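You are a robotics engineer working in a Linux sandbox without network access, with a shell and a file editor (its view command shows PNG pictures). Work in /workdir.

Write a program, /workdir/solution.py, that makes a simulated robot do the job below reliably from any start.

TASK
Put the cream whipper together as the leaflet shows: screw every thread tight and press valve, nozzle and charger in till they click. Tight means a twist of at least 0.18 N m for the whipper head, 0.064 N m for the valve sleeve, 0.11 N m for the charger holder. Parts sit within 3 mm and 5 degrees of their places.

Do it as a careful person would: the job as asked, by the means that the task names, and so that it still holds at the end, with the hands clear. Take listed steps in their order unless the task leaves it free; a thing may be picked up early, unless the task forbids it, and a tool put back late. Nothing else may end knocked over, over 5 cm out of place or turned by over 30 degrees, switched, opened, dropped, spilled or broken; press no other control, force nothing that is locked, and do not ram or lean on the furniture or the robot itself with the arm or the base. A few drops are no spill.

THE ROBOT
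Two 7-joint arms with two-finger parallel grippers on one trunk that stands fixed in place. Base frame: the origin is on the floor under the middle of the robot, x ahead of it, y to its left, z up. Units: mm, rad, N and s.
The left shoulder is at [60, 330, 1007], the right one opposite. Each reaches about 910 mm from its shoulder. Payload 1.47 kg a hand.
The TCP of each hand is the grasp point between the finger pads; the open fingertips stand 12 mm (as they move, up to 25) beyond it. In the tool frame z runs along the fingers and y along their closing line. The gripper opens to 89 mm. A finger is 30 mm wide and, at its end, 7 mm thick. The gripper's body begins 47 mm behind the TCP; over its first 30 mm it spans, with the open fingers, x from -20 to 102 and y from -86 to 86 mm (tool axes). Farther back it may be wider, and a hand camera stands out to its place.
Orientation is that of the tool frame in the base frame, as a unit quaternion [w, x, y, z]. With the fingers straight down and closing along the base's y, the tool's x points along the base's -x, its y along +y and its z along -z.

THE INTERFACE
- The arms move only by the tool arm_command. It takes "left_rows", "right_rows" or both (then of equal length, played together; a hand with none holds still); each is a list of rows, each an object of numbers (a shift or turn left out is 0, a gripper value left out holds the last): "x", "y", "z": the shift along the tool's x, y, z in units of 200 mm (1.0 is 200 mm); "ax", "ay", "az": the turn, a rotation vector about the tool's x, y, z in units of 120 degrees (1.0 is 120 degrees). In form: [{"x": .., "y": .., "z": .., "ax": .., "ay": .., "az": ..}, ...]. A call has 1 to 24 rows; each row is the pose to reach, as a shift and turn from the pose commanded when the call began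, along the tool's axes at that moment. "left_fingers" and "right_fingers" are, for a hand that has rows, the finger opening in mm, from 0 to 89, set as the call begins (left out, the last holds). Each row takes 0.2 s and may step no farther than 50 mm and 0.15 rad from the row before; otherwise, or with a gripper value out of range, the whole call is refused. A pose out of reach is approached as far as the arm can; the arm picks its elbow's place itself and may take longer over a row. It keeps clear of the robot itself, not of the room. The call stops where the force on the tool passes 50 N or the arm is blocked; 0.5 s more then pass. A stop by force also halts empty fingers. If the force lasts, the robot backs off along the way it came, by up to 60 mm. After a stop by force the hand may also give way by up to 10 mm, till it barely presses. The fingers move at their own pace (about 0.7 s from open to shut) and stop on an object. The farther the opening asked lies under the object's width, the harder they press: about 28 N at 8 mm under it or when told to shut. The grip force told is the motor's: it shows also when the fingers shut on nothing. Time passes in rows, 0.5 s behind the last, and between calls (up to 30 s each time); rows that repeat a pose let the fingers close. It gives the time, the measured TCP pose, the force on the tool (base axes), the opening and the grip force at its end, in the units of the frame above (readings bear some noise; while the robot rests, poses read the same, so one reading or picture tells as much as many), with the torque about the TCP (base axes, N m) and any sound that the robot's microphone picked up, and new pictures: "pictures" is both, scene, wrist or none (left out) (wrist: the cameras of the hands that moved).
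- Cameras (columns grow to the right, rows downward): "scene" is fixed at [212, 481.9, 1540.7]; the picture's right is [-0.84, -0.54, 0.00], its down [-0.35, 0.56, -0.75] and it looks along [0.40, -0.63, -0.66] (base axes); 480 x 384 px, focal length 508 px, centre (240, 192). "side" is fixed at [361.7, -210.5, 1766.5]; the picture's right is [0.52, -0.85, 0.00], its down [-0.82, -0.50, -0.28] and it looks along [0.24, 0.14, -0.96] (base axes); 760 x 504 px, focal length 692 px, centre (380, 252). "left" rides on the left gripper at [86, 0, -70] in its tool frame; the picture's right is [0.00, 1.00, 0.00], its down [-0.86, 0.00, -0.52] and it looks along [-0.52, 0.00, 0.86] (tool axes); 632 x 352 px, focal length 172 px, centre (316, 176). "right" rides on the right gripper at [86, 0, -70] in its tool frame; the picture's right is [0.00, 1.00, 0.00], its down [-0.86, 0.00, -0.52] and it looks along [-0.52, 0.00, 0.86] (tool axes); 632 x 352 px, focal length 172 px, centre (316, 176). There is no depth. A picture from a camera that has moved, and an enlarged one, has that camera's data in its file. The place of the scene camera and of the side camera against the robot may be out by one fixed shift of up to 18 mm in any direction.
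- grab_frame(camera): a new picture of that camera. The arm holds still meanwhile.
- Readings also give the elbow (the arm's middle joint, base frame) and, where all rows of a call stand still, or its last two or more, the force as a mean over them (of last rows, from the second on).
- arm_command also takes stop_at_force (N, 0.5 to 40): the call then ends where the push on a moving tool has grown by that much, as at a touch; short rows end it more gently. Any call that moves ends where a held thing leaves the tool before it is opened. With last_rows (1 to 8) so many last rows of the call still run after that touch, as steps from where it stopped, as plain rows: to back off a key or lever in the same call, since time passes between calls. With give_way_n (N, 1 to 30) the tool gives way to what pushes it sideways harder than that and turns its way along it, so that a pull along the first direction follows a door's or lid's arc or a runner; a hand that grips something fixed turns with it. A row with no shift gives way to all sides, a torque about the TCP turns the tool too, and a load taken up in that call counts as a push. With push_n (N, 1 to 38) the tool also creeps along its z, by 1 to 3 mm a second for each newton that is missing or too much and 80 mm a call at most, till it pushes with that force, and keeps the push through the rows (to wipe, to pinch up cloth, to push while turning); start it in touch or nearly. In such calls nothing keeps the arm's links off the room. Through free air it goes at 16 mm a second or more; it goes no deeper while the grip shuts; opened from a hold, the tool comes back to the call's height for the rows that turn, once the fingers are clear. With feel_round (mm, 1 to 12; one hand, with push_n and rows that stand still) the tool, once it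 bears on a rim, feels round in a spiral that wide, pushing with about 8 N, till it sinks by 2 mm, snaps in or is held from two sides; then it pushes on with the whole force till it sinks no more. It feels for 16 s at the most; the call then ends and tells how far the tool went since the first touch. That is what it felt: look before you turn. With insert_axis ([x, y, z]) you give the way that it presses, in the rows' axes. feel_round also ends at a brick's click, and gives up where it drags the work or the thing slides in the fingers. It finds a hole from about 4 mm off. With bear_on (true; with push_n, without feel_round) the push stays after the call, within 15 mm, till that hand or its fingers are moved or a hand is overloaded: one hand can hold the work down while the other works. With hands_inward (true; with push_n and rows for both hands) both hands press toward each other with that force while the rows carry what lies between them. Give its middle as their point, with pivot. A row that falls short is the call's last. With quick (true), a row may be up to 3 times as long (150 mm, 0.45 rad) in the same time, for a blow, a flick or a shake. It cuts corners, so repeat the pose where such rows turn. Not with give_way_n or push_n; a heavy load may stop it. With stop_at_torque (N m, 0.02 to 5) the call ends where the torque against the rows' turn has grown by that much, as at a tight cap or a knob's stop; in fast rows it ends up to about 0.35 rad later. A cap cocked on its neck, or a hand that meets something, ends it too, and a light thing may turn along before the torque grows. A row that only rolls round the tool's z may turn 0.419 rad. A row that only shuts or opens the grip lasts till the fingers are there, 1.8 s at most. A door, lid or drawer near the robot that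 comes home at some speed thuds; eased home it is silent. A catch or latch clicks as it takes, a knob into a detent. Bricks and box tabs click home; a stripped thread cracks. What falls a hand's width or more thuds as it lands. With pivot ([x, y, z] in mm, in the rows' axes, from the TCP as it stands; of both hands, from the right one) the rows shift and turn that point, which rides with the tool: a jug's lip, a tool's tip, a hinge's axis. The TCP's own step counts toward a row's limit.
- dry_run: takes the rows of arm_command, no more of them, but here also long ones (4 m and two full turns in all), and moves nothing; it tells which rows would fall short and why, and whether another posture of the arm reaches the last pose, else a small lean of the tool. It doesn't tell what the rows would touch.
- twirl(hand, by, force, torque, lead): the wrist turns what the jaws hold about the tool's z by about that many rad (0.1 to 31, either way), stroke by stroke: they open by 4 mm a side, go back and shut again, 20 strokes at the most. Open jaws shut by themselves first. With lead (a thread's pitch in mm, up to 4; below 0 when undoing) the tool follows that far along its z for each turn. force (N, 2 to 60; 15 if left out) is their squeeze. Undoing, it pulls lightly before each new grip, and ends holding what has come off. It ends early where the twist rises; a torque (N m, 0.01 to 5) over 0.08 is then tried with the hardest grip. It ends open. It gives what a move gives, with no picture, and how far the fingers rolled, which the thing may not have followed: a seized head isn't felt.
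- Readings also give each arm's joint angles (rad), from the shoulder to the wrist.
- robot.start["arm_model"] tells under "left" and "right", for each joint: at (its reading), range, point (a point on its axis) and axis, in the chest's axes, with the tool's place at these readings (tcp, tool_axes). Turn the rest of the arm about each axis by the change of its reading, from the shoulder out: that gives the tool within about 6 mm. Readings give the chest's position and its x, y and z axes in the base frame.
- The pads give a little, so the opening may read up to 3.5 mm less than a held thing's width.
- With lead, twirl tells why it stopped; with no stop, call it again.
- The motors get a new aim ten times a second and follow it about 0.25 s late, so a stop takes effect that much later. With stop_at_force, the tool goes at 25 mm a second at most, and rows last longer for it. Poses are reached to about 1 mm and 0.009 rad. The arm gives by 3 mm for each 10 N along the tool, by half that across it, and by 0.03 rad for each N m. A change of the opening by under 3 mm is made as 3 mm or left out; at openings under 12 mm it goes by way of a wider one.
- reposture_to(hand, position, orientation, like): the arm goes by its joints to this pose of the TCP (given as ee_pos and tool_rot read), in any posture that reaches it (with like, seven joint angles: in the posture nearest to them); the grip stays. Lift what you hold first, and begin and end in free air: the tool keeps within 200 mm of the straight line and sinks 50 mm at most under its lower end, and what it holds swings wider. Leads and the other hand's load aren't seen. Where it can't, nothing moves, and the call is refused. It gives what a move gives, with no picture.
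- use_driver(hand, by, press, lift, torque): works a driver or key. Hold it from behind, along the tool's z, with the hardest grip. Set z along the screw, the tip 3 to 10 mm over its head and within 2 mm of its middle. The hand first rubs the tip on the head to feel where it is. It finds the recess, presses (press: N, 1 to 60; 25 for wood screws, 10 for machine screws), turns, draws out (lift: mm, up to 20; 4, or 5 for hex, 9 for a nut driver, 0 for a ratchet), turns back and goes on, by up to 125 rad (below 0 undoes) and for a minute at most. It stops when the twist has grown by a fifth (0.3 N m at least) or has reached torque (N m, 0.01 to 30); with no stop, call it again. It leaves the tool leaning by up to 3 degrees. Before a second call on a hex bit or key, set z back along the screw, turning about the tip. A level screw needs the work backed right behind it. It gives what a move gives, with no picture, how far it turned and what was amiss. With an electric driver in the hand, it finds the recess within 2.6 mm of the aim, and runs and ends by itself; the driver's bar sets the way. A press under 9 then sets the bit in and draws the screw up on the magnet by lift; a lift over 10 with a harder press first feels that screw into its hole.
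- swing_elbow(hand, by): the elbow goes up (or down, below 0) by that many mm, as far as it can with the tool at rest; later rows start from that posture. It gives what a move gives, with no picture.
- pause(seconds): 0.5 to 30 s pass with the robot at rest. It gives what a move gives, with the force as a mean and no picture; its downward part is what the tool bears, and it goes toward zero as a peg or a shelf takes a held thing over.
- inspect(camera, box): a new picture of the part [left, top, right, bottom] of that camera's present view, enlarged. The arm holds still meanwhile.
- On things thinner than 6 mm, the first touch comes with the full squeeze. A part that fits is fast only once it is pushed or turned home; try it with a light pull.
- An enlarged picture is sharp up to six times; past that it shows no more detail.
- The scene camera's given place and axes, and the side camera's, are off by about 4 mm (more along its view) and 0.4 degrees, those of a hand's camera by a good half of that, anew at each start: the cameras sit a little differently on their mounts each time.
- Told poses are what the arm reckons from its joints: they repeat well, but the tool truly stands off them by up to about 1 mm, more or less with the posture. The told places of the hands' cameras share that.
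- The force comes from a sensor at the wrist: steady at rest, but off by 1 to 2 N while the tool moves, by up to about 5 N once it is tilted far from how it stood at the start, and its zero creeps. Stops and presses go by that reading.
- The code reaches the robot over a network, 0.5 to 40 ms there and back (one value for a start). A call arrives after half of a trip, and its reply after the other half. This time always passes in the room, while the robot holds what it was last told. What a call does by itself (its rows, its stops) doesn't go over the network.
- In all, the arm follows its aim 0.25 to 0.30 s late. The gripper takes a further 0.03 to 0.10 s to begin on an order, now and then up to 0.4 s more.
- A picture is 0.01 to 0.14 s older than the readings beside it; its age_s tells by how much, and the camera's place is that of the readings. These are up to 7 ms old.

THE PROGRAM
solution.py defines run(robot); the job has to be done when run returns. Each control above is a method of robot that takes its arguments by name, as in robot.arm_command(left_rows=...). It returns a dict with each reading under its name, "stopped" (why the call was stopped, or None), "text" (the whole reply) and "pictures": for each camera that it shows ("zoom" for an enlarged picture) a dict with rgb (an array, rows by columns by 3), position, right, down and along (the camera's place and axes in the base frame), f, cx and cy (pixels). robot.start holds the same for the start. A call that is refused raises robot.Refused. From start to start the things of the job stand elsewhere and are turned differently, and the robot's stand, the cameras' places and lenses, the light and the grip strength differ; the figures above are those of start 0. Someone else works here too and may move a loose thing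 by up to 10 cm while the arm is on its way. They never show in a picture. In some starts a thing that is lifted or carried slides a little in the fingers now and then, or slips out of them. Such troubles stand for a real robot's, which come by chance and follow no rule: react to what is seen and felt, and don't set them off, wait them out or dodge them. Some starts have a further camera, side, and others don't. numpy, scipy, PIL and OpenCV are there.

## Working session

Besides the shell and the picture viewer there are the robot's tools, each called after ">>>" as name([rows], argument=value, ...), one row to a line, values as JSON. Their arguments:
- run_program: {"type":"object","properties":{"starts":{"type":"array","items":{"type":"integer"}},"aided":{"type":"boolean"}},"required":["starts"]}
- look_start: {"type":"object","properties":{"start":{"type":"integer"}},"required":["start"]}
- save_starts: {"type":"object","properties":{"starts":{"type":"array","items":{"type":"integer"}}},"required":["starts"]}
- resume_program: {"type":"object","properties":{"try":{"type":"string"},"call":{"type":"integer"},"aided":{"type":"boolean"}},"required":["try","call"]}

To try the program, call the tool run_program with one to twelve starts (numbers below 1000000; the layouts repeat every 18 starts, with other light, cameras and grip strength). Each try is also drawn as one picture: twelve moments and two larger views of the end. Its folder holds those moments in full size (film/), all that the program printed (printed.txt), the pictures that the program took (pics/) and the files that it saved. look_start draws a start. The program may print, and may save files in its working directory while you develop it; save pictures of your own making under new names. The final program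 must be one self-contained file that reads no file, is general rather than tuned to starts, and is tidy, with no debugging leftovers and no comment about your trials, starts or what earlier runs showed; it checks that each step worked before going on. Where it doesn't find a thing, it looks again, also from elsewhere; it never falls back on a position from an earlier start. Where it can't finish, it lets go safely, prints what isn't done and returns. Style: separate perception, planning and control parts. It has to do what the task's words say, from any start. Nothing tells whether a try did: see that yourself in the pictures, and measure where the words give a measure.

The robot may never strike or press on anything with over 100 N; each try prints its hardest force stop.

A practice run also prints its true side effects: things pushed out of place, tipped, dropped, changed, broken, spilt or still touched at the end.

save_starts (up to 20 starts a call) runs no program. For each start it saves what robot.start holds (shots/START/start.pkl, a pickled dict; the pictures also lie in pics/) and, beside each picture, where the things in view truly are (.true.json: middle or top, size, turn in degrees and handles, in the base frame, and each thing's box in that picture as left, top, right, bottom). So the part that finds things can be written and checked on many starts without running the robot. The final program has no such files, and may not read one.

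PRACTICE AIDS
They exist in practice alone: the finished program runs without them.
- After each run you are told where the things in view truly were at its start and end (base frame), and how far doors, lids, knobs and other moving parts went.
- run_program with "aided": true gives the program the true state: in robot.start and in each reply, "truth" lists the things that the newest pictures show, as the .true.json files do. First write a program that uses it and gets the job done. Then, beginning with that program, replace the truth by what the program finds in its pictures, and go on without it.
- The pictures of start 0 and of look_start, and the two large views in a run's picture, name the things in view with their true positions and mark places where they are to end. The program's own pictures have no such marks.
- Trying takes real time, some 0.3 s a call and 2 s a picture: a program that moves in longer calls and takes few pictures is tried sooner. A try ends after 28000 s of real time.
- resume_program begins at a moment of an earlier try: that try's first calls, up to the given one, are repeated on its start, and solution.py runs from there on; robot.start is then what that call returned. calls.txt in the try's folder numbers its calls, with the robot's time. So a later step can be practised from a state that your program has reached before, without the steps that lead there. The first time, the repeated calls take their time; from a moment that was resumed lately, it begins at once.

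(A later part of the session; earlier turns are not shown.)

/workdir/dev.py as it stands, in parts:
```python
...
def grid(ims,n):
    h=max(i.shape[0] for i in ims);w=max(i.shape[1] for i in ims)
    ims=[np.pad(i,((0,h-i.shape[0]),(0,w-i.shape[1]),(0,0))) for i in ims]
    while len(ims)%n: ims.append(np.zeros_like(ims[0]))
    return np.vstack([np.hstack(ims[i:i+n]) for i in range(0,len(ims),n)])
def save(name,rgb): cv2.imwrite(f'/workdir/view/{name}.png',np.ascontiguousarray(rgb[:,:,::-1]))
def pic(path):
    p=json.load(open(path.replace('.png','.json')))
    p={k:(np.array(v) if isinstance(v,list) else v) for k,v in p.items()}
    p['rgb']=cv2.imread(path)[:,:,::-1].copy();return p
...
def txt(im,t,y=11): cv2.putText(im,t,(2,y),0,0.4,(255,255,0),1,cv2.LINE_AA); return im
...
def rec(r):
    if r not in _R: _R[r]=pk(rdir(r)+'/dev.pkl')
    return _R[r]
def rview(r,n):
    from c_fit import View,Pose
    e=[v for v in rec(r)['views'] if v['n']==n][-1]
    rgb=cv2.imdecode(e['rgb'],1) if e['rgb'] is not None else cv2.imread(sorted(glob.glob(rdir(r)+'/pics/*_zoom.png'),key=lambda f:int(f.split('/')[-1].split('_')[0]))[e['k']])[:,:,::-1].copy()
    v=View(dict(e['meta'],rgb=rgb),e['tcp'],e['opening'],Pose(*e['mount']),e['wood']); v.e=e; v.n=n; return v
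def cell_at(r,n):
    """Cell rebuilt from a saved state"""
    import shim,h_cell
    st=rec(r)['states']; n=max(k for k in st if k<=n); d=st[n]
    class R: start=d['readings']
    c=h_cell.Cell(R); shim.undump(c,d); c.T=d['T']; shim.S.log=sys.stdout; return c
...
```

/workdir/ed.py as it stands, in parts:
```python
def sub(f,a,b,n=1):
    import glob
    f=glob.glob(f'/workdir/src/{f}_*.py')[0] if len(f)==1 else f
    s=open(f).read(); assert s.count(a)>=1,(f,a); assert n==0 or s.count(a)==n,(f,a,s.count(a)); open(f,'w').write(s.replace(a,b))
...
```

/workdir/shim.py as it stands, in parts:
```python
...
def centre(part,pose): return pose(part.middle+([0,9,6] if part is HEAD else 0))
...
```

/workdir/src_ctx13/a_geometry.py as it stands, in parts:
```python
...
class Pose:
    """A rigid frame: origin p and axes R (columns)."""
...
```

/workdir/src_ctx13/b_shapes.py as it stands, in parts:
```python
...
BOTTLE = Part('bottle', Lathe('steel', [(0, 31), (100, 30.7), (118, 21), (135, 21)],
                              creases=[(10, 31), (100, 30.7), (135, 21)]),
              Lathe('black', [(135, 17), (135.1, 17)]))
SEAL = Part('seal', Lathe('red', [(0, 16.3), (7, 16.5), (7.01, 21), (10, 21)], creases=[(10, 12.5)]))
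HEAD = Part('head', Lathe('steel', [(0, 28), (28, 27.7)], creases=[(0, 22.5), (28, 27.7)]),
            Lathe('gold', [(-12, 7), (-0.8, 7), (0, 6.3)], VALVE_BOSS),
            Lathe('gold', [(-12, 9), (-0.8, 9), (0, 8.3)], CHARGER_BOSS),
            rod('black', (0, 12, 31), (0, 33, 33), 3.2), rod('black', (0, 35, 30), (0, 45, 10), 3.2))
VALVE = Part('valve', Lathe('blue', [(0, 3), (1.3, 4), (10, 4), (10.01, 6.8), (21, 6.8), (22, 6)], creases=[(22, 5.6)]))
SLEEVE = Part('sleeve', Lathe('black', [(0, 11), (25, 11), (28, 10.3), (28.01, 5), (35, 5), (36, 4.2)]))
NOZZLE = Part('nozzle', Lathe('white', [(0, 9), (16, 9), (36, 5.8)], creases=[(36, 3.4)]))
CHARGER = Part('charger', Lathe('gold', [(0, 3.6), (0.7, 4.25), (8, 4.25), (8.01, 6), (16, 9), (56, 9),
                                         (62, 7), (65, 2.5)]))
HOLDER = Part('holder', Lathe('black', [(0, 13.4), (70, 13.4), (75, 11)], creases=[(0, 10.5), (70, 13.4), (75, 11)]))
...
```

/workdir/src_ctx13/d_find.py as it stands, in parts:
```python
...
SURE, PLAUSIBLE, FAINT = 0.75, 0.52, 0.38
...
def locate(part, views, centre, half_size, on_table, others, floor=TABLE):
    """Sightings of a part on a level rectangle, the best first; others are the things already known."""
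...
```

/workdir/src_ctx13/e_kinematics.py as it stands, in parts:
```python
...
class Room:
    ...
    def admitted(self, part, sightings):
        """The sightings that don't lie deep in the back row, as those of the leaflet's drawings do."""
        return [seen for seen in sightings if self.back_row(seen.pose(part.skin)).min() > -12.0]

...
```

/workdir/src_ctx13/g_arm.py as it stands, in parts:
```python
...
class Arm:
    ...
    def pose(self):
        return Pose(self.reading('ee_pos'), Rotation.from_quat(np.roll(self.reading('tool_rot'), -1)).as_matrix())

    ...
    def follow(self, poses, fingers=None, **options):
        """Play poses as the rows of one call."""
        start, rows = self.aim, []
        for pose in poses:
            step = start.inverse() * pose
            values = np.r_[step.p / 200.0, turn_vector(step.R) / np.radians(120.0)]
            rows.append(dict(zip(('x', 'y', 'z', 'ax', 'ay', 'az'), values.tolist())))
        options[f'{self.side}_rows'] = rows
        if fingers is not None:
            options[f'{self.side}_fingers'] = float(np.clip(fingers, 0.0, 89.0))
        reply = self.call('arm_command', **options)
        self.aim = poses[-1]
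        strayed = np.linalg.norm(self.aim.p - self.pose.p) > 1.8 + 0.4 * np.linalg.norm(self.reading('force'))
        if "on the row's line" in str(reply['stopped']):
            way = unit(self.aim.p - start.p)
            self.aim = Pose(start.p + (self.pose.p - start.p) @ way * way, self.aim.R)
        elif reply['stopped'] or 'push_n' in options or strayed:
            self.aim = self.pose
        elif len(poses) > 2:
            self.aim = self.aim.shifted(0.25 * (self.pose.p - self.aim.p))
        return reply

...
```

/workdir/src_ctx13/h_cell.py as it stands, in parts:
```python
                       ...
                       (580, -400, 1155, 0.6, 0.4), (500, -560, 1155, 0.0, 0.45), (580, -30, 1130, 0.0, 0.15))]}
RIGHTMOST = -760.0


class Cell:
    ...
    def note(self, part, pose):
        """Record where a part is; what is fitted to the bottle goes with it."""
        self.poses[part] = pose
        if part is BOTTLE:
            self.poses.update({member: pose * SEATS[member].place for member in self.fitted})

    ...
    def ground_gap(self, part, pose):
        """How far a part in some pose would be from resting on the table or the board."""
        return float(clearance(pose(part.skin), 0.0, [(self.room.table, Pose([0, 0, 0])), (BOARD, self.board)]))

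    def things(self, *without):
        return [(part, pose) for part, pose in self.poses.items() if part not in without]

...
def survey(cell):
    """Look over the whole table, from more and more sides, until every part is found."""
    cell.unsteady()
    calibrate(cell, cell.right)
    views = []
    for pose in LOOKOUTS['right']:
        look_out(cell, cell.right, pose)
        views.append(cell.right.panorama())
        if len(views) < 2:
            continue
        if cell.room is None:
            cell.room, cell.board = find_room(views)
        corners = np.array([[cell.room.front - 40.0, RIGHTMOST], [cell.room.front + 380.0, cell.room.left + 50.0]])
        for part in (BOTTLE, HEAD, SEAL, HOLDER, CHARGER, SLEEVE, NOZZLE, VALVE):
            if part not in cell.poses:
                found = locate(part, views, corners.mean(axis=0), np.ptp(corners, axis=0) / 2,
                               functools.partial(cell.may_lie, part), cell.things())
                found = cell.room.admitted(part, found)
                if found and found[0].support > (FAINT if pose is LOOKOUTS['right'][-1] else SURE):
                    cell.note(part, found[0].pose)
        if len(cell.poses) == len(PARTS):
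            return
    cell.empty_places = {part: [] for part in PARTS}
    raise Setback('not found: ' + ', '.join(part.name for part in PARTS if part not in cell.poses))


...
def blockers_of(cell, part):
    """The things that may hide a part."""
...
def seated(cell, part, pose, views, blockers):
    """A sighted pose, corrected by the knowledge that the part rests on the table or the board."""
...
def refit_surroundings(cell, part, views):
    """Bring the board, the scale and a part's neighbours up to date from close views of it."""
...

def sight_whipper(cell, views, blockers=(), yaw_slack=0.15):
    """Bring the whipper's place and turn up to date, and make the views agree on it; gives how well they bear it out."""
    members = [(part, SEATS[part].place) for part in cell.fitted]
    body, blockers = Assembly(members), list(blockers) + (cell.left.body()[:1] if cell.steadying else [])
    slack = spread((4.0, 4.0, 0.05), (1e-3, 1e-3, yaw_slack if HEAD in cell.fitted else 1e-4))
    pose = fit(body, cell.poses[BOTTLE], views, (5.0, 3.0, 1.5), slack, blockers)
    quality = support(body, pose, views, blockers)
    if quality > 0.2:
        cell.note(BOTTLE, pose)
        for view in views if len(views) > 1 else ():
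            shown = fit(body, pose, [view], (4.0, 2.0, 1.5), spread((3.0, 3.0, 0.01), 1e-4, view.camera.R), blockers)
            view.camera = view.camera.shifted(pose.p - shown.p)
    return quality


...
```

```bash
cd /workdir; sed -n '/#20[0-9] /,/#255/p' runs/063_start305/log.txt | cut -c1-170 | head -60; sed -n 130,165p runs/063_start305/trace.txt | cut -c1-170
```

```text
  309 #200   steady w62.1 f26.4 [ 578.4 -335.   780. ]
  309 #200 -
  319 #205   see seal at [504.4 -60.8 785. ] tilt0 az1 ERR[ 0.4 -0.8  0. ] t0 s1.02 [203, 205]
  319 #205 PICK right seal cost0.0 open55 lean0
  323 #208   confirm seal at [503.7 -60.  785. ] tilt0 az1 ERR[-0.3 -0.   0. ] t0
  330 #213 >> Setback: the fingers did not close on the seal.
  332 #214 -
  338 #218   see seal at [534.8 -37.9 785. ] tilt0 az-1 ERR[0.8 1.1 0. ] t0 s1.02 [216, 218]
  343 #222   see seal at [535.2 -39.2 785. ] tilt0 az1 ERR[ 1.2 -0.2  0. ] t0 s1.02 [220, 222]
  343 #222 PICK right seal cost0.0 open55 lean0
  346 #224   confirm seal at [534.4 -38.6 785. ] tilt0 az1 ERR[0.4 0.4 0. ] t0
  351 #226 >> Setback: the fingers met something on their way to the seal.
  353 #227 -
  357 #231   see seal at [534.7 -38.  785. ] tilt0 az1 ERR[0.7 1.  0. ] t0 s1.02 [229, 231]
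  357 #231 PICK right seal cost0.3 open50 lean0
  362 #235   confirm seal at [534.3 -38.2 785. ] tilt0 az1 ERR[0.3 0.8 0. ] t0
  368 #239   holds w24.8 f4.2
  378 #242   whipper s0.55 bottle at [ 579.  -335.9  847.5] tilt0 az0 ERR[ 1.  -0.9 -0.5] t0
  378 #243   inhand s0.96 seal at [ 532.6 -372.4  935.3] tilt0 az35 ERR[-1.4 -1.4 -0.7] t0 moved [-0.6  0.1  0.1] 0.1deg 243
  383 #245   lower True off [0.3 0.7 6. ]
  386 #247 -
  392 #252   see seal at [ 579.6 -334.   918.3] tilt11 az34 ERR[-0.4  1.   1.3] t11 s1.02 [249, 252]
  392 #252   whipper s0.56 bottle at [ 578.  -335.9  847.5] tilt0 az0 ERR[ 0.  -0.9 -0.5] t0
  392 #252 PRESS seal
  404 #257 -
  409 #261   see seal at [ 577.6 -334.7  914.2] tilt2 az34 ERR[-0.4  0.3  1.2] t0 s1.01 [259, 261]
  409 #261   whipper s0.54 bottle at [ 578.2 -335.8  847.5] tilt0 az0 ERR[ 0.2 -0.8 -0.5] t0
  409 #261 >> The seal is fitted.
  409 #261 -
  416 #266   see head at [616.5  53.4 810. ] tilt0 az-89 ERR[ 0.5 -0.6 -0. ] t0 dyaw-0 s0.97 [264, 266]
  416 #266 PICK right head cost0.0 open69 lean0
  421 #269   confirm head at [616.3  53.5 810. ] tilt0 az-88 ERR[ 0.3 -0.5 -0. ] t0 dyaw1
  427 #273   holds w56.8 f27.3
  438 #276   whipper s0.69 bottle at [ 578.  -335.8  847.5] tilt0 az0 ERR[ 0.  -0.8 -0.5] t0
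  438 #277   inhand s0.77 head at [ 543.  -374.1  955.2] tilt0 az-75 ERR[-0.  -0.1  1.2] t0 dyaw1 moved [ 0.2 -0.1 -1.2] 0.4deg 277
  447 #279   lower True off [-0.   0.1 10.1]
  449 #281 -
  457 #286   see head at [ 587.  -332.7  931.1] tilt0 az-75 ERR[-0.   0.3  2.1] t0 dyaw1 s0.94 [283, 286]
  457 #286   whipper s0.44 bottle at [ 578.4 -335.8  847.5] tilt0 az0 ERR[ 0.4 -0.8 -0.5] t0
  457 #286 SCREW head
  576 #375   stroke True 33 80 83 107 233 233 210 -40 70 213 420
  579 #378 -
  585 #382   see head at [ 586.9 -335.8  921.3] tilt0 az-93 ERR[-0.1  1.2  1.3] t0 dyaw2 s0.93 [380, 382]
  585 #382   whipper s0.42 bottle at [ 578.9 -335.8  847.5] tilt0 az0 ERR[ 0.9  0.2 -0.5] t0
  585 #382 >> The head is fitted.
  585 #382 -
  593 #387   see valve at [629.1 -25.3 786.8] tilt90 az-45 ERR[ 0.1  1.7 -0.2] t90 s1.00 [385, 387]
  593 #387 PICK right valve cost0.1 open27 lean0
  597 #390   confirm valve at [628.9 -25.5 786.8] tilt90 az-45 ERR[-0.1  1.5 -0.2] t90
  604 #394   holds w13.6 f26.0
  614 #397   whipper s0.32 head at [ 586.6 -336.1  920. ] tilt0 az-93 ERR[-0.4 -0.1  0. ] t0 dyaw2
  614 #398   inhand s0.76 valve at [ 575.4 -409.7  964.6] tilt0 az132 ERR[ 0.4  2.3 -2.4] t1 moved [-2.3 -0.   0.1] 0.1deg 398
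  623 #401   heard snap in ['push', 'lower', 'put_on']
  623 #401   lower True off [ 0.7  1.3 -3.5]
  625 #403 -
  637 #409   whipper s0.62 head at [ 586.5 -336.3  920. ] tilt0 az-93 ERR[-0.5 -0.3  0. ] t0 dyaw2
  637 #409   see valve at [ 579.1 -320.4  941.8] tilt4 az132 ERR[ 0.1 -0.4  0.8] t2 s1.01 [407, 409]
  637 #409   whipper s0.67 head at [ 586.5 -336.4  920.1] tilt0 az-94 ERR[-0.5 -0.4  0.1] t0 dyaw1
  637 #409 >> The valve is fitted.
  637 #409 -
199 307.7 l arm_c touch<steady_bottle<lay_out p[ 569.2 -327.4  873.8] b140 l68 dq0.24 F[-0.3  1.2 -0.5] Tz-0.100 w85.2/0.1   
200 309.1 l arm_c grip<steady_bottle<lay_out p[ 569.4 -327.   873.7] b140 l68 dq0.24 F[ 0.6  2.1 -0.8] Tz-0.030 w62.1/26.4   
201 314.7 r arm_c take_route<travel<examine p[490.6 -71.8 948. ] b-20 l0 dq0.48 F[0.2 0.3 0. ] Tz0.030 w39.3/0.0   
202 316.0 r repos reposture<straighten<travel p[490.9 -72.  948.3] b-21 l0 dq0.00 F[-0.5  0.4  0. ] Tz0.030 w39.3/0.1   
204 319.2 r arm_c take_route<travel<examine p[487.8 -67.9 948.3] b83 l0 dq0.12 F[-0.1  0.   0.1] Tz0.020 w39.3/0.0   
206 321.0 r arm_c grip<spread<pick p[487.8 -67.7 948.3] b83 l0 dq0.12 F[-0.2  0.1  0.1] Tz0.020 w55.3/0.1   
207 323.0 r arm_c take_route<travel<pick p[504.6 -60.9 852.7] b30 l0 dq0.04 F[-0.3  0.   0.3] Tz0.020 w55.3/0.2   
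209 323.9 r arm_c go<pick<fit_next p[503.6 -60.2 844.5] b30 l0 dq0.04 F[0.1 0.  0.2] Tz0.030 w55.3/0.1   
210 327.1 r arm_c touch<pick<fit_next p[503.9 -59.7 807.4] b30 l0 dq0.04 F[0.  0.  0.3] Tz0.030 w55.3/0.1   
211 328.2 r arm_c grip<pick<fit_next p[503.8 -59.8 807.3] b30 l0 dq0.04 F[-0.1  0.   0.2] Tz0.030 w23.1/0.1   
212 329.6 r pause has_hold<pick<fit_next p[503.8 -59.8 807.4] b30 l0 dq0.04 F[-0.2  0.   0.1] Tz0.020 w23.1/0.0   
213 330.5 r arm_c grip<pick<fit_next p[503.9 -59.8 807.4] b30 l0 dq0.04 F[-0.2  0.   0.3] Tz0.020 w55.3/0.1   
214 332.5 r arm_c go<get_clear<recover p[503.8 -59.8 857.3] b30 l0 dq0.05 F[-0.1  0.   0.1] Tz0.030 w55.3/0.1   
215 334.6 r arm_c take_route<travel<examine p[491.  -51.1 902.6] b-20 l0 dq0.03 F[-0.2  0.1  0. ] Tz0.020 w55.3/0.0   
217 337.9 r arm_c take_route<travel<examine p[ 463.3  -67.3 1004.2] b83 l0 dq0.08 F[-0.3 -0.1  0.1] Tz0.020 w55.3/0.0   
219 339.9 r arm_c take_route<travel<examine p[504.3 -71.6 907.1] b83 l0 dq0.06 F[-0.2 -0.1 -0.1] Tz0.030 w55.3/0.0   
221 343.2 r arm_c take_route<travel<examine p[512.9 -88.2 889.2] b-20 l0 dq0.17 F[-0.1 -0.3  0.1] Tz0.030 w55.3/0.0   
223 346.4 r arm_c take_route<travel<pick p[535.7 -39.6 853.3] b30 l0 dq0.02 F[-0.2  0.2  0.9] Tz0.030 w55.3/0.0   
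225 347.4 r arm_c go<pick<fit_next p[533.9 -38.2 844.5] b29 l0 dq0.02 F[-0.1  0.   0.2] Tz0.030 w55.3/0.0   
226 350.6 r arm_c touch<pick<fit_next p[534.2 -38.2 813.5] b30 l0 dq0.01 F[0.  0.  0.6] Tz0.020 w55.3/0.0  the force on the tool changed by as much as was asked  
227 352.6 r arm_c go<get_clear<recover p[534.  -38.4 863.2] b29 l0 dq0.01 F[-0.2  0.   0.1] Tz0.030 w55.3/0.1   
228 354.6 r arm_c take_route<travel<examine p[481.7 -52.3 908.6] b-20 l0 dq0.10 F[ 0.2 -0.5  0.2] Tz0.030 w55.3/0.0   
230 357.3 r arm_c take_route<travel<examine p[433.5   8.3 891.2] b32 l0 dq0.54 F[0.  0.  0.2] Tz0.020 w55.3/0.1   
REFUSED reposture_to reposture_to was refused: it found no way there; nothing moved
232 359.4 r arm_c grip<spread<pick p[433.7   8.2 891.1] b32 l0 dq0.54 F[-0.1  0.   0.3] Tz0.030 w50.0/0.2   
233 360.8 r arm_c take_route<travel<pick p[535.2 -38.4 851.7] b6 l0 dq0.38 F[-0.2  0.3  0.1] Tz0.030 w50.0/0.1   
234 361.9 r repos reposture<straighten<travel p[534.8 -38.5 852.2] b6 l0 dq0.00 F[-0.5  0.1  0.4] Tz0.030 w50.0/0.0   
236 362.9 r arm_c go<pick<fit_next p[534.6 -38.7 844.9] b6 l0 dq0.01 F[-0.3  0.2  0.4] Tz0.020 w50.0/0.0   
237 366.1 r arm_c touch<pick<fit_next p[534.4 -38.9 807.7] b6 l0 dq0.01 F[-0.1  0.2  0.2] Tz0.020 w50.0/0.0   
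238 367.2 r arm_c grip<pick<fit_next p[534.8 -37.9 808.1] b6 l0 dq0.01 F[-0.4  0.8  1.6] Tz0.030 w25.2/4.4   
239 368.4 r arm_c go<pick<fit_next p[534.3 -38.4 831.9] b6 l0 dq0.01 F[-0.1 -0.1 -0.1] Tz0.020 w24.8/4.2   
240 376.2 r arm_c take_route<travel<put_on p[ 607.7 -412.4  881.7] b40 l0 dq0.01 F[-0.1  0.1  0.1] Tz0.020 w24.8/4.3   
241 378.0 r arm_c take_route<travel<put_on p[ 533.4 -371.7  958.5] b40 l0 dq0.02 F[-0.2  0.   0. ] Tz0.030 w24.8/4.0   
244 381.2 r arm_c go<put_on<fit_next p[ 580.2 -334.5  950.8] b40 l0 dq0.06 F[-0.3 -0.3  0.2] Tz0.020 w24.8/4.2   
245 383.3 r arm_c touch<lower<put_on p[ 580.  -334.4  942.3] b40 l0 dq0.06 F[-0.3 -0.1  0.2] Tz0.010 w24.8/4.3  the force on the tool changed by as much as was asked  
246 384.5 r arm_c grip<let_go<put_on p[ 580.1 -334.3  943.4] b40 l0 dq0.06 F[-0.3  0.   0.2] Tz0.020 w53.6/0.0   
```

```bash
cd /workdir; grep -c . runs/062_start305/calls.txt; sed -n 395,480p runs/062_start305/calls.txt | tr '\n' ';' | sed 's/arm_command/A/g; s/inspect/I/g; s/ s / /g' | cut -c1-2500; echo; ls runs/062_start305/pics | wc -l;  ls runs/062_start305/pics | head -5
```

```text
814
395 616.2 A;396 616.3 I;397 617.2 A;398 620.6 A;399 622.6 A;400 625.6 A;401 625.6 I;402 628.2 A;403 629.4 reposture_to;404 629.5 I;405 631.5 A;406 631.5 I;407 634.0 A;408 634.0 I;409 638.8 A;410 638.8 I;411 639.7 A;412 642.9 A;413 644.0 A;414 645.2 A;415 647.3 A;416 650.2 A;417 651.2 A;418 652.6 A;419 657.5 A;420 657.6 I;421 660.0 A;422 660.0 I;423 661.9 A;424 662.9 A;425 665.6 A;426 665.6 I;427 666.5 A;428 669.7 A;429 670.6 A;430 671.9 A;431 679.4 A;432 683.3 A;433 683.3 I;434 683.5 I;435 686.8 A;436 689.2 A;437 704.1 A;438 705.0 A;439 706.4 A;440 711.4 A;441 712.9 reposture_to;442 712.9 I;443 716.1 A;444 716.1 I;445 720.1 A;446 720.1 I;447 721.8 A;448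 721.8 I;449 723.3 A;450 724.9 A;451 724.9 I;452 725.8 A;453 728.4 A;454 730.4 A;455 733.4 A;456 733.4 I;457 736.2 A;458 737.5 reposture_to;459 737.6 I;460 740.2 A;461 740.2 I;462 741.1 A;463 743.9 A;464 745.9 A;465 748.7 A;466 750.0 reposture_to;467 750.0 I;468 751.6 A;469 751.6 I;470 754.9 A;471 755.0 I;472 755.9 A;473 758.7 A;474 760.6 A;475 763.4 A;476 763.5 I;477 765.9 A;478 765.9 I;479 768.7 A;480 768.7 I;

376
000_left.json
000_left.png
000_right.json
000_right.png
000_scene.json
```

```bash
cd /workdir; cat > t0.py <<'EOF'
from dev import *
d='runs/062_start305'
calls=[l.split() for l in open(d+'/calls.txt')]
ins=[int(c[0]) for c in calls if c[3]=='inspect']
fs=sorted(glob.glob(d+'/pics/*_zoom.png'),key=lambda f:int(f.split('/')[-1].split('_')[0]))
print(len(ins),len(fs))
m=dict(zip(ins,fs))
ims=[]
for n in (385,396,426,451,461,471):
    n=max(k for k in m if k<=n); p=pic(m[n]); print(n,p['position'].round(),p['along'].round(2)); ims.append(txt(cv2.resize(p['rgb'],(632,352)),str(n)))
save('a',grid(ims,2))
EOF
python t0.py
```

```text
184 184
383 [ 704. -106.  921.] [-0.35  0.38 -0.86]
396 [697. -96. 920.] [-0.36  0.37 -0.86]
426 [755. -24. 921.] [-0.54 -0.01 -0.84]
451 [651.   4. 921.] [ 0.01 -0.52 -0.85]
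461 [648.  10. 923.] [ 0.01 -0.52 -0.86]
471 [649. -14. 936.] [ 0.   -0.36 -0.93]
```

View /workdir/view/a.png

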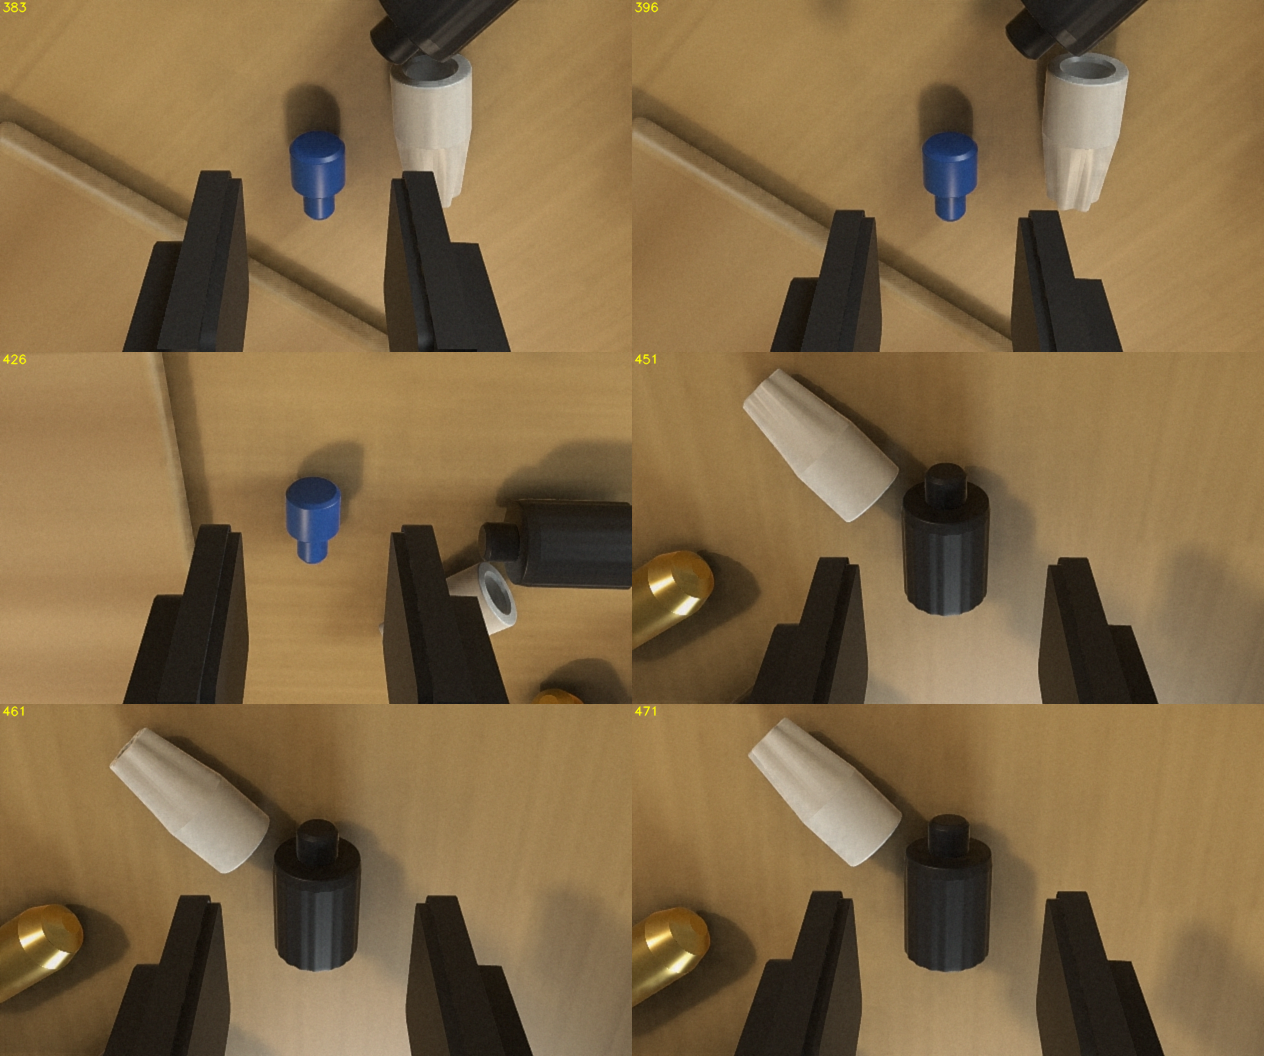

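```bash
cd /workdir; cat src/d_find.py | sed -n 1,175p
```

```text
from c_fit import *
# ---8<---
# ============================================================================ perception: finding things

Sighting = namedtuple('Sighting', 'pose support')
Mark = namedtuple('Mark', 'colour height middle_height masks')
TURNS = np.linspace(0, 2 * np.pi, 24, endpoint=False)

# The support that a part in plain view gets; shiny and black parts show their edges less well.
USUAL_SUPPORT = {BOTTLE: 0.62, SEAL: 0.95, HEAD: 0.78, VALVE: 0.93, SLEEVE: 0.7, NOZZLE: 0.9, CHARGER: 0.83, HOLDER: 0.73}
SURE, PLAUSIBLE, FAINT = 0.75, 0.52, 0.38


def finger_outline(view, side):
    """The tip, the inner edge and the outer edge of one open finger."""
    edges = [((15, 3, -1.6), (15, 6, -1.6), (0, 0, 1), 0.5), ((11, 0.4, -1), (-11, 0.4, -1), (0, -1, 0), 2.0),
             ((15, 7.5, -2), (15, 7.5, -18), (0, 1, 0), 2.0)]
    root, mirror = np.array([0, view.opening / 2, finger_tip(view.opening)]), np.array([1, side, 1])
    rows = np.vstack([segment((root + a) * mirror, (root + b) * mirror, out * mirror, spacing, False)
                      for a, b, out, spacing in edges])
    points, tangents = view.tool(rows[:, :3]), rows[:, 3:6] @ view.tool.R.T
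    normal = unit(np.cross(tangents, points - view.camera.p))
    normal *= np.sign(np.sum(normal @ view.tool.R * rows[:, 6:9], axis=1))[:, None]
    return Outline(points, tangents, normal, rows[:, 9] > 0, np.full(len(rows), COLOURS.index('black')))


def calibrate_mount(views):
    """The camera's true place on the hand, from a picture of each finger, and how well the fingers show."""
    mount = CAMERA_MOUNT
    outlines = [finger_outline(view, side) for view, side in zip(views, (1, -1))]
    for reach in (7.0, 4.0, 2.0, 1.0):
        motion = settle(outlines, views, views[0].camera.p, reach, spread(10.0, 1e-5), np.zeros(6))
        mount = mount.shifted(-motion[:3] @ views[0].tool.R)
        for view in views:
            view.camera = view.tool * mount
    marks = [edge_strengths(view, outline, np.linspace(-0.2, 0.2, 3)).max(axis=1) > 0.3
             for view, outline in zip(views, outlines)]
    return mount, float(np.mean(marks))


def level_map(views, grid, measure):
    """A measure of the tones at grid points, averaged over the views that see them."""
    seen = [view.sees(grid) for view in views]
    total = sum(measure(view.tone_at(grid)) * mask for view, mask in zip(views, seen))
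    return (total / np.maximum(sum(seen), 1)).astype(np.float32)


def saturation(tone):
    return tone[..., 0] + tone[..., 1]


def find_table(views):
    """Where the table's top begins (x) and where it ends on the left (y)."""
    def border(profiles):
        step = ndimage.convolve1d(profiles, [1.0] * 4 + [0.0] + [-1.0] * 4, axis=0, mode='nearest')
        return int(np.percentile(step, 35, axis=1).argmax())
    grid = level_grid((460.0, -120.0), (150.0, 240.0), 1.5, TABLE)
    front = grid[border(level_map(views, grid, saturation)), 0, 0]
    grid = level_grid((front + 130.0, 280.0), (120.0, 200.0), 1.5, TABLE)[:, ::-1]
    return front, grid[0, border(level_map(views, grid, saturation).T), 1]


def find_grey_edge(views, centre, half_size, length):
    """The frame at the middle of a straight stretch along which the wood gives way to something grey behind it."""
    best, spacing = [], 2.0
    for yaw in np.radians(np.arange(-8.0, 8.5, 1.0)):
        grid = Pose(np.r_[centre, 0.0], rot_z(yaw))(level_grid((0.0, 0.0), half_size, spacing, TABLE + 3.0))
        grey = ramp(-level_map(views, grid, saturation), 0.05, 0.3)
        step = ndimage.convolve1d(grey, [1.0] * 5 + [0.0] + [-1.0] * 5, axis=0, mode='nearest')
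        score = ndimage.uniform_filter1d(step, int(length / spacing), axis=1, mode='constant')
        place = grid[np.unravel_index(score.argmax(), score.shape)]
        best.append((score.max(), Pose(place - 3.0 * UP, rot_z(yaw))))
    return max(best, key=lambda entry: entry[0])[1]


def fit_level(shape, pose, views, reaches, blockers=()):
    """Refine the pose of a thing that stands flat on the table."""
    return fit(shape, pose, views, reaches, spread((reaches[0], reaches[0], 0.05), (1e-4, 1e-4, 0.01 * reaches[0])),
               blockers, 3.0)


def find_back_row(views, front, left):
    """The poses of the scale and of the leaflet's lower edge, which stands to its right."""
    leaflet = find_grey_edge(views, (front + 300.0, left - 450.0), (90.0, 320.0), 2 * LEAFLET_HALF_WIDTH)
    leaflet = fit_level(LEAFLET, leaflet * LEAFLET_SLOPE, views, (20.0, 10.0, 4.0)) * LEAFLET_SLOPE.inverse()
    end = leaflet.p[1] + LEAFLET_HALF_WIDTH
    scale = find_grey_edge(views, (front + 300.0, (left + end) / 2), (90.0, max(left - end, 40.0) / 2), 150.0)
    return fit_level(SCALE, scale * Pose([104.0, 0, 0]), views, (16.0, 8.0, 4.0)), leaflet


def find_board(views, centre, half_size):
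    """The parts board, by its four straight sides."""
    best, spacing = [], 2.0
    half = BOARD.solids[0].half[:2]
    for yaw in np.radians(np.arange(-12.0, 13.0, 2.0)):
        frame = Pose(np.r_[centre[:2], 0.0], rot_z(yaw))
        grid = frame(level_grid((0.0, 0.0), half_size + half, spacing, TABLE + 10.0))
        bright, score = level_map(views, grid, lambda tone: tone[..., 2]), 1.0
        for axis in (0, 1):
            edge = ndimage.maximum_filter1d(np.minimum(np.abs(np.gradient(bright, axis=axis)), 0.06), 2, axis)
            side = ndimage.uniform_filter1d(edge, int(2 * half[1 - axis] / spacing), 1 - axis)
            for sign in (1, -1):
                score = score * np.roll(side, sign * int(round(half[axis] / spacing)), axis)
        rim = (half / spacing).astype(int)
        inner = score[rim[0]:-rim[0], rim[1]:-rim[1]]
        place = grid[tuple(np.unravel_index(inner.argmax(), inner.shape) + rim)]
        best.append((inner.max(), Pose(place - 10.0 * UP, frame.R)))
    return fit_level(BOARD, max(best, key=lambda entry: entry[0])[1], views, (6.0, 3.0, 2.0))


def peaks(score, count, radius):
    """The highest separate peaks of a map."""
    score, found = score * (score == ndimage.maximum_filter(score, 2 * radius + 1)), []
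    while len(found) < count and score.max() > 0.1:
        row, column = np.unravel_index(score.argmax(), score.shape)
        found.append((row, column))
        score[max(row - radius, 0):row + radius + 1, max(column - radius, 0):column + radius + 1] = 0.0
    return found


def match(image, inside):
    """How well a colour map is filled inside a mask and empty just around it."""
    around = ndimage.binary_dilation(inside, iterations=4) & ~ndimage.binary_dilation(inside)
    return cv2.filter2D(image, -1, (inside / inside.sum() - 0.8 * around / around.sum()).astype(np.float32),
                        borderType=cv2.BORDER_CONSTANT)


def marks_of(part, patch, upset):
    """What shows of a part from straight above, for each way in which it usually rests, or rests when upset."""
    body, marker = part.solids[0], part.solids[-1 if part is BOTTLE else 0]
    lying = Mark(part.colour, part.radius, part.radius,
                 [(R, body.distance(patch @ R + part.middle) < 0) for R in (align(UP, heading(yaw)) for yaw in TURNS)])
    standing = Mark(marker.colour, part.length, part.length / 2,
                    [(np.eye(3), marker.distance(patch + (marker.heights[-1] - 0.01) * UP) < 0)])
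    if part is HEAD:
        bosses = Shape('bosses', *part.solids[1:3])
        upright = Mark('gold', 36.0, 14.0,
                       [(R, bosses.distance(patch @ R + 36.0 * UP) < 0) for R in map(rot_z, TURNS[:12])])
        return [lying, Mark('steel', 40.0, 26.0, [(rot_y(np.pi), standing.masks[0][1])])] if upset else [upright]
    if upset:
        return [lying] if part is BOTTLE else []
    return [standing, lying] if part in SLENDER else [standing]


def guesses(part, views, centre, half_size, floor, allowed, upset):
    """Rough poses of a part from its colour, seen as if from straight above."""
    spacing, found = 1.5, []
    patch = level_grid((0.0, 0.0), 2 * [spacing * np.ceil(max(part.length / 2, part.radius) / spacing + 6)], spacing, 0.0)
    for mark in marks_of(part, patch, upset):
        grid = level_grid(centre[:2], half_size, spacing, floor + (0.0 if part is BOTTLE else 4.0) + mark.height)
        image = level_map(views, grid, lambda tone: likeness(tone)[..., COLOURS.index(mark.colour)])
        scores = np.array([match(image, inside) for _, inside in mark.masks])
        for row, column in peaks(scores.max(axis=0) * allowed(grid), 3, 8):
            R = mark.masks[scores[:, row, column].argmax()][0]
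            middle = grid[row, column] + (mark.middle_height - mark.height) * UP
            found.append((scores[:, row, column].max(), Pose(middle - R @ part.middle, R)))
    return [pose for score, pose in found if score > 0.55 * max(score for score, _ in found)]


def on_end(part, pose):
    return part in SLENDER and abs(pose.z[2]) > 0.7


def overturned(part, pose):
    return part not in SLENDER and pose.z[2] < 0.5


def levelled(part, pose):
    """A pose with its tilt set to the one at which the part rests on a level top, if that is close to it."""
    rises = np.array([1.0, -1.0, 0.0] + [-0.158] * (part is NOZZLE))
    rise = rises[np.abs(np.arcsin(rises) - np.arcsin(np.clip(pose.z[2], -1, 1))).argmin()]
    level = pose.turned(align(pose.z, rise * UP + np.sqrt(1 - rise ** 2) * heading(azimuth(pose.z))), pose(part.middle))
    return level if np.abs(level(part.skin) - pose(part.skin))[:, 2].max() < 2.4 else pose
```

```bash
cd /workdir; cat src/d_find.py | sed -n 175,265p; grep -n "def support" -A22 src/c_fit.py
```

```text
def variants(part, pose):
    """Poses that look much like a pose, to be told apart by fitting each."""
    middle, lying = pose(part.middle), abs(pose.z[2]) < 0.7
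    poses = [pose]
    if lying or part in SLENDER:
        poses.append(pose.turned(turn(np.pi * (UP if lying else heading(0.0))), middle))
    if part is HEAD:
        poses = [pose * Pose([0, 0, 0], rot_z(yaw)) for pose in poses for yaw in TURNS[::2]]
    elif part is SEAL:
        poses += [pose.turned(turn(0.45 * heading(yaw)), middle) for yaw in TURNS[::6]]
    elif part in SLENDER and lying:
        poses += variants(part, Pose(middle - part.radius * UP))
    return poses


def wrong_way_round(pose, views):
    """From 0 to 1: how much the holder's ends speak against a pose. Its mouth is dark, its top is not."""
    doubts = [0.0]
    for view, (height, sign) in itertools.product(views, ((0.0, -1.0), (HOLDER.length, 1.0))):
        eye = pose.local(view.camera.p) - height * UP
        if sign * unit(eye)[2] > 0.28 and view.sees(pose(height * UP)):
            face = np.vstack([radius * circle(radius, 2.0) for radius in (3.0, 6.0)])
            wall = [HOLDER.radius * heading(azimuth(eye) + angle) - sign * depth * UP
                    for angle in np.linspace(-0.9, 0.9, 7) for depth in (8.0, 12.0, 16.0, 20.0)]
            face, wall = (view.tone_at(pose(np.add(points, height * UP)))[:, 2] for points in (face, wall))
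            doubts.append(ramp(sign * (np.percentile(wall, 15) - np.percentile(face, 25) - 0.55), 0.0, 0.5))
    return max(doubts)


def credit(part, pose, views):
    """How likely a pose is: parts do not sink into the table and seldom stand up from it."""
    height = pose(part.skin)[:, 2].min() - TABLE
    doubt = 0.3 * ramp(-height, 3.5, 8.0) + 0.18 * ramp(abs(pose.z[2]), 0.3, 0.5) * (part in SLENDER and height < 50.0)
    return 1.0 - doubt - (0.3 * wrong_way_round(pose, views) if part is HOLDER else 0.0)


def refine(part, starts, views, blockers):
    """Fits of a part from several starting poses, the best first, with their support as a share of the usual."""
    upset = overturned(part, starts[0])
    slack = spread((10, 10, 0.05), 1e-4) if part is BOTTLE and not upset else spread(8.0, 0.3)
    rough = [fit(part, pose, views, (14.0, 9.0, 4.0) if upset else (7.0, 4.0), slack, blockers, 3.0) for pose in starts]
    rough.sort(key=lambda pose: -support(part, pose, views, blockers, 3.0))
    fine = [fit(part, pose, views, (4.0, 2.0, 1.5), slack, blockers) for pose in rough[:4]]
    rated = [Sighting(pose, credit(part, pose, views) * support(part, pose, views, blockers) / USUAL_SUPPORT[part])
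             for pose in fine]
    return sorted(rated, key=lambda sighting: -sighting.support)


def locate(part, views, centre, half_size, on_table, others, floor=TABLE):
    """Sightings of a part on a level rectangle, the best first; others are the things already known."""
    def vacant(points):
        apart = [shape.distance(pose.local(points)) > 0.6 * min(part.radius, part.length / 2) for shape, pose in others]
        return np.all([on_table(points)] + apart, axis=0)
    blockers = [(shape, pose) for shape, pose in others if shape.radius > 25.0]
    found = []
    for upset in (False, True):
        if not any(sighting.support > SURE for sighting in found):
            for guess in guesses(part, views, centre, half_size + upset * part.length / 2, floor, vacant, upset):
                found += [sighting for sighting in refine(part, variants(part, guess), views, blockers)
                          if vacant(sighting.pose(part.middle))]
    return sorted(found, key=lambda sighting: -sighting.support)


def find_in_hand(part, held, view):
    """A part's pose in the frame of the tool that holds it; it may have slid or swung between the pads."""
    tool, anchor = view.tool, held(part.middle)
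    shape = Squashed(part, tool.R[:, 1], view.opening + 1.0) if part is SEAL else part
    firm, loose = (spread((4.0, 0.4, 2.0), (0.01, swing, 0.15 if part is HEAD else 0.01), tool.R) for swing in (0.01, 0.15))
    swung = [held.turned(rot_y(swing), anchor) for swing in np.linspace(-1.4, 1.4, 9)]
    starts = [(held, firm, 1.0)] + [(held.shifted(slide), firm, 0.93) for slide in ([-7, 0, 0], [7, 0, 0], [0, 0, 5])]
    starts += [(pose.shifted([x, 0, z]), loose, 0.6 if x or z else 0.74)
               for pose, x, z in itertools.product(swung, (0, -8, 8), (0, -11, 11))]
    fits = [fit(shape, tool * start, [view], (4.0, 2.0, 1.0), slack) for start, slack, _ in starts]
    body, heights = part.solids[0], np.linspace(0.0, part.length, 25)
    thick = heights[np.interp(heights, body.heights, body.radii) > min(view.opening / 2, part.radius) - 0.4]

    def is_pinched(pose):
        axis = tool.local(pose(thick[:, None] * UP))
        return np.any((np.abs(axis[:, 0]) < 17.0) & (axis[:, 2] < finger_tip(view.opening)))

    marks = [trust * is_pinched(pose) * support(shape, pose, [view]) for pose, (_, _, trust) in zip(fits, starts)]
    best = fits[int(np.argmax(marks))]
    # One picture says little of depth: a shift along the line of sight counts only as far as one across it bears it out.
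    sight, shift = unit(tool(anchor) - view.camera.p), best(part.middle) - tool(anchor)
    limit = 0.3 + np.linalg.norm(np.cross(sight, shift))
    best = best.shifted((np.clip(shift @ sight, -limit, limit) - shift @ sight) * sight)
    return Sighting(tool.inverse() * best, max(marks))
180:def support(shape, pose, views, blockers=(), spacing=1.5):
181-    """From 0 to 1: how well the pictures bear out the shape's edges and colours at a pose."""
182-    marks, count = [], 0
183-    for view in views:
184-        whole = shape.outline(pose, view.camera.p, spacing)
185-        outline = visible(whole, view, blockers)
186-        if len(outline.points) > 3:
187-            count += len(whole.points)
188-            edge = np.tanh(edge_strengths(view, outline, np.linspace(-0.6, 0.6, 5)).max(axis=1) / 0.8)
189-            inner, outer = (likeness(view.tone_at(outline.points + side * outline.outward)) for side in (-2.2, 2.2))
190-            own = np.where(outline.crease, 1.0, (inner - outer)[np.arange(len(edge)), outline.colour])
191-            marks.append(np.sqrt(edge) * (0.25 + 0.75 * ramp(own, 0.0, 0.6)) * ramp(edge, 0.05, 0.25))
192-    marks = np.concatenate(marks) if marks else np.zeros(1)
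193-    return float(marks.sum() / max(len(marks), 0.5 * count, 1.0))
```

```bash
cd /workdir; cat > e.py <<'EOF'
from ed import *
sub('h','''RIGHTMOST = -760.0
''','''RIGHTMOST = -760.0
SEARCH_ORDER = (BOTTLE, HEAD, SEAL, HOLDER, CHARGER, SLEEVE, NOZZLE, VALVE)
''')
sub('h','''        for part in (BOTTLE, HEAD, SEAL, HOLDER, CHARGER, SLEEVE, NOZZLE, VALVE):
''','''        for part in SEARCH_ORDER:
''')
sub('h','''def sight_whipper(cell, views''','''def find_newcomers(cell, part, views):
    """Notice loose parts that have come to lie beside a part since they were last seen."""
    middle, reach = cell.poses[part](part.middle), np.full(2, part.span + 55.0)
    for other in SEARCH_ORDER:
        if other is not part and other in cell.poses and other not in cell.fitted:
            found = cell.room.admitted(other, locate(other, views, middle, reach, cell.room.may_hold, cell.things(other)))
            if found and found[0].support > SURE and abs(cell.ground_gap(other, found[0].pose)) < 6.0:
                if np.linalg.norm(found[0].pose(other.middle) - cell.poses[other](other.middle)) > 5.0:
                    cell.note(other, seated(cell, other, found[0].pose, views, blockers_of(cell, other)))


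def sight_whipper(cell, views''')
EOF
python e.py; cat > nw.py <<'EOF'
from dev import *
from j_job import *
import time,sys,shim
from multiprocessing import Pool
def one(r):
    out=[];tt=[]
    for kind,name,ns,res in rec(r)['fits']:
        if not res or res[0][2]>860: continue
        try: views=[rview(r,n) for n in ns]; c=cell_at(r,ns[0])
        except Exception as e: continue
        part=shim.NAMES[name]; c.poses={shim.NAMES[k]:Pose(*q) for k,q in views[-1].e['poses'].items()}; c.poses[part]=Pose(*res)
        if c.room is None: continue
        refit_surroundings(c,part,views)
        before=dict(c.poses); t=time.process_time(); find_newcomers(c,part,views); tt.append(time.process_time()-t)
        T=views[-1].e['truth']
        for o in c.poses:
            if c.poses[o] is not before[o] and o not in c.fitted:
                tr=T.get(o.name); e=lambda q:np.linalg.norm(shim.centre(o,q)-tr['centre'])
                out.append('%s #%d %s: %s err %.0f -> %.0f (truth age %d)'%(r,ns[-1],name,o.name,e(before[o]),e(c.poses[o]),ns[-1]-tr['n']))
    return out+['%s n=%d cpu mean %.1f max %.1f'%(r,len(tt),np.mean(tt),max(tt))]
if __name__=='__main__':
    rs=[d.split('/')[-1] for a in sys.argv[1:] for d in sorted(glob.glob('/workdir/runs/%03d_*'%int(a)))]
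    with Pool(4) as p:
        for o in p.imap(one,rs): print('\n'.join(o),flush=True)
EOF
nproc; OMP_NUM_THREADS=1 OPENBLAS_NUM_THREADS=1 timeout 550 python nw.py 63 61
```

```text
2
063_start303 #442 nozzle: charger err 1 -> 7 (truth age 0)
063_start303 n=26 cpu mean 5.6 max 13.1
063_start305 #41 nozzle: charger err 2 -> 7 (truth age 0)
063_start305 #66 bottle: sleeve err 2 -> 8 (truth age 0)
063_start305 #231 seal: head err 1 -> 225 (truth age 0)
063_start305 #387 valve: sleeve err 1 -> 9 (truth age 0)
063_start305 n=29 cpu mean 6.4 max 17.3
061_start137 #35 head: holder err 1 -> 10 (truth age 0)
061_start137 #55 nozzle: head err 1 -> 293 (truth age 0)
061_start137 #134 nozzle: head err 1 -> 315 (truth age 0)
061_start137 #216 seal: charger err 82 -> 1 (truth age 0)
061_start137 n=45 cpu mean 4.3 max 13.9
061_start138 #62 bottle: valve err 1 -> 5 (truth age 0)
061_start138 #172 nozzle: sleeve err 0 -> 8 (truth age 0)
061_start138 #430 valve: sleeve err 1 -> 8 (truth age 0)
061_start138 n=37 cpu mean 4.9 max 13.0
061_start139 #39 seal: holder err 2 -> 198 (truth age 0)
061_start139 #132 head: valve err 1 -> 2 (truth age 0)
061_start139 n=38 cpu mean 5.0 max 16.3
```

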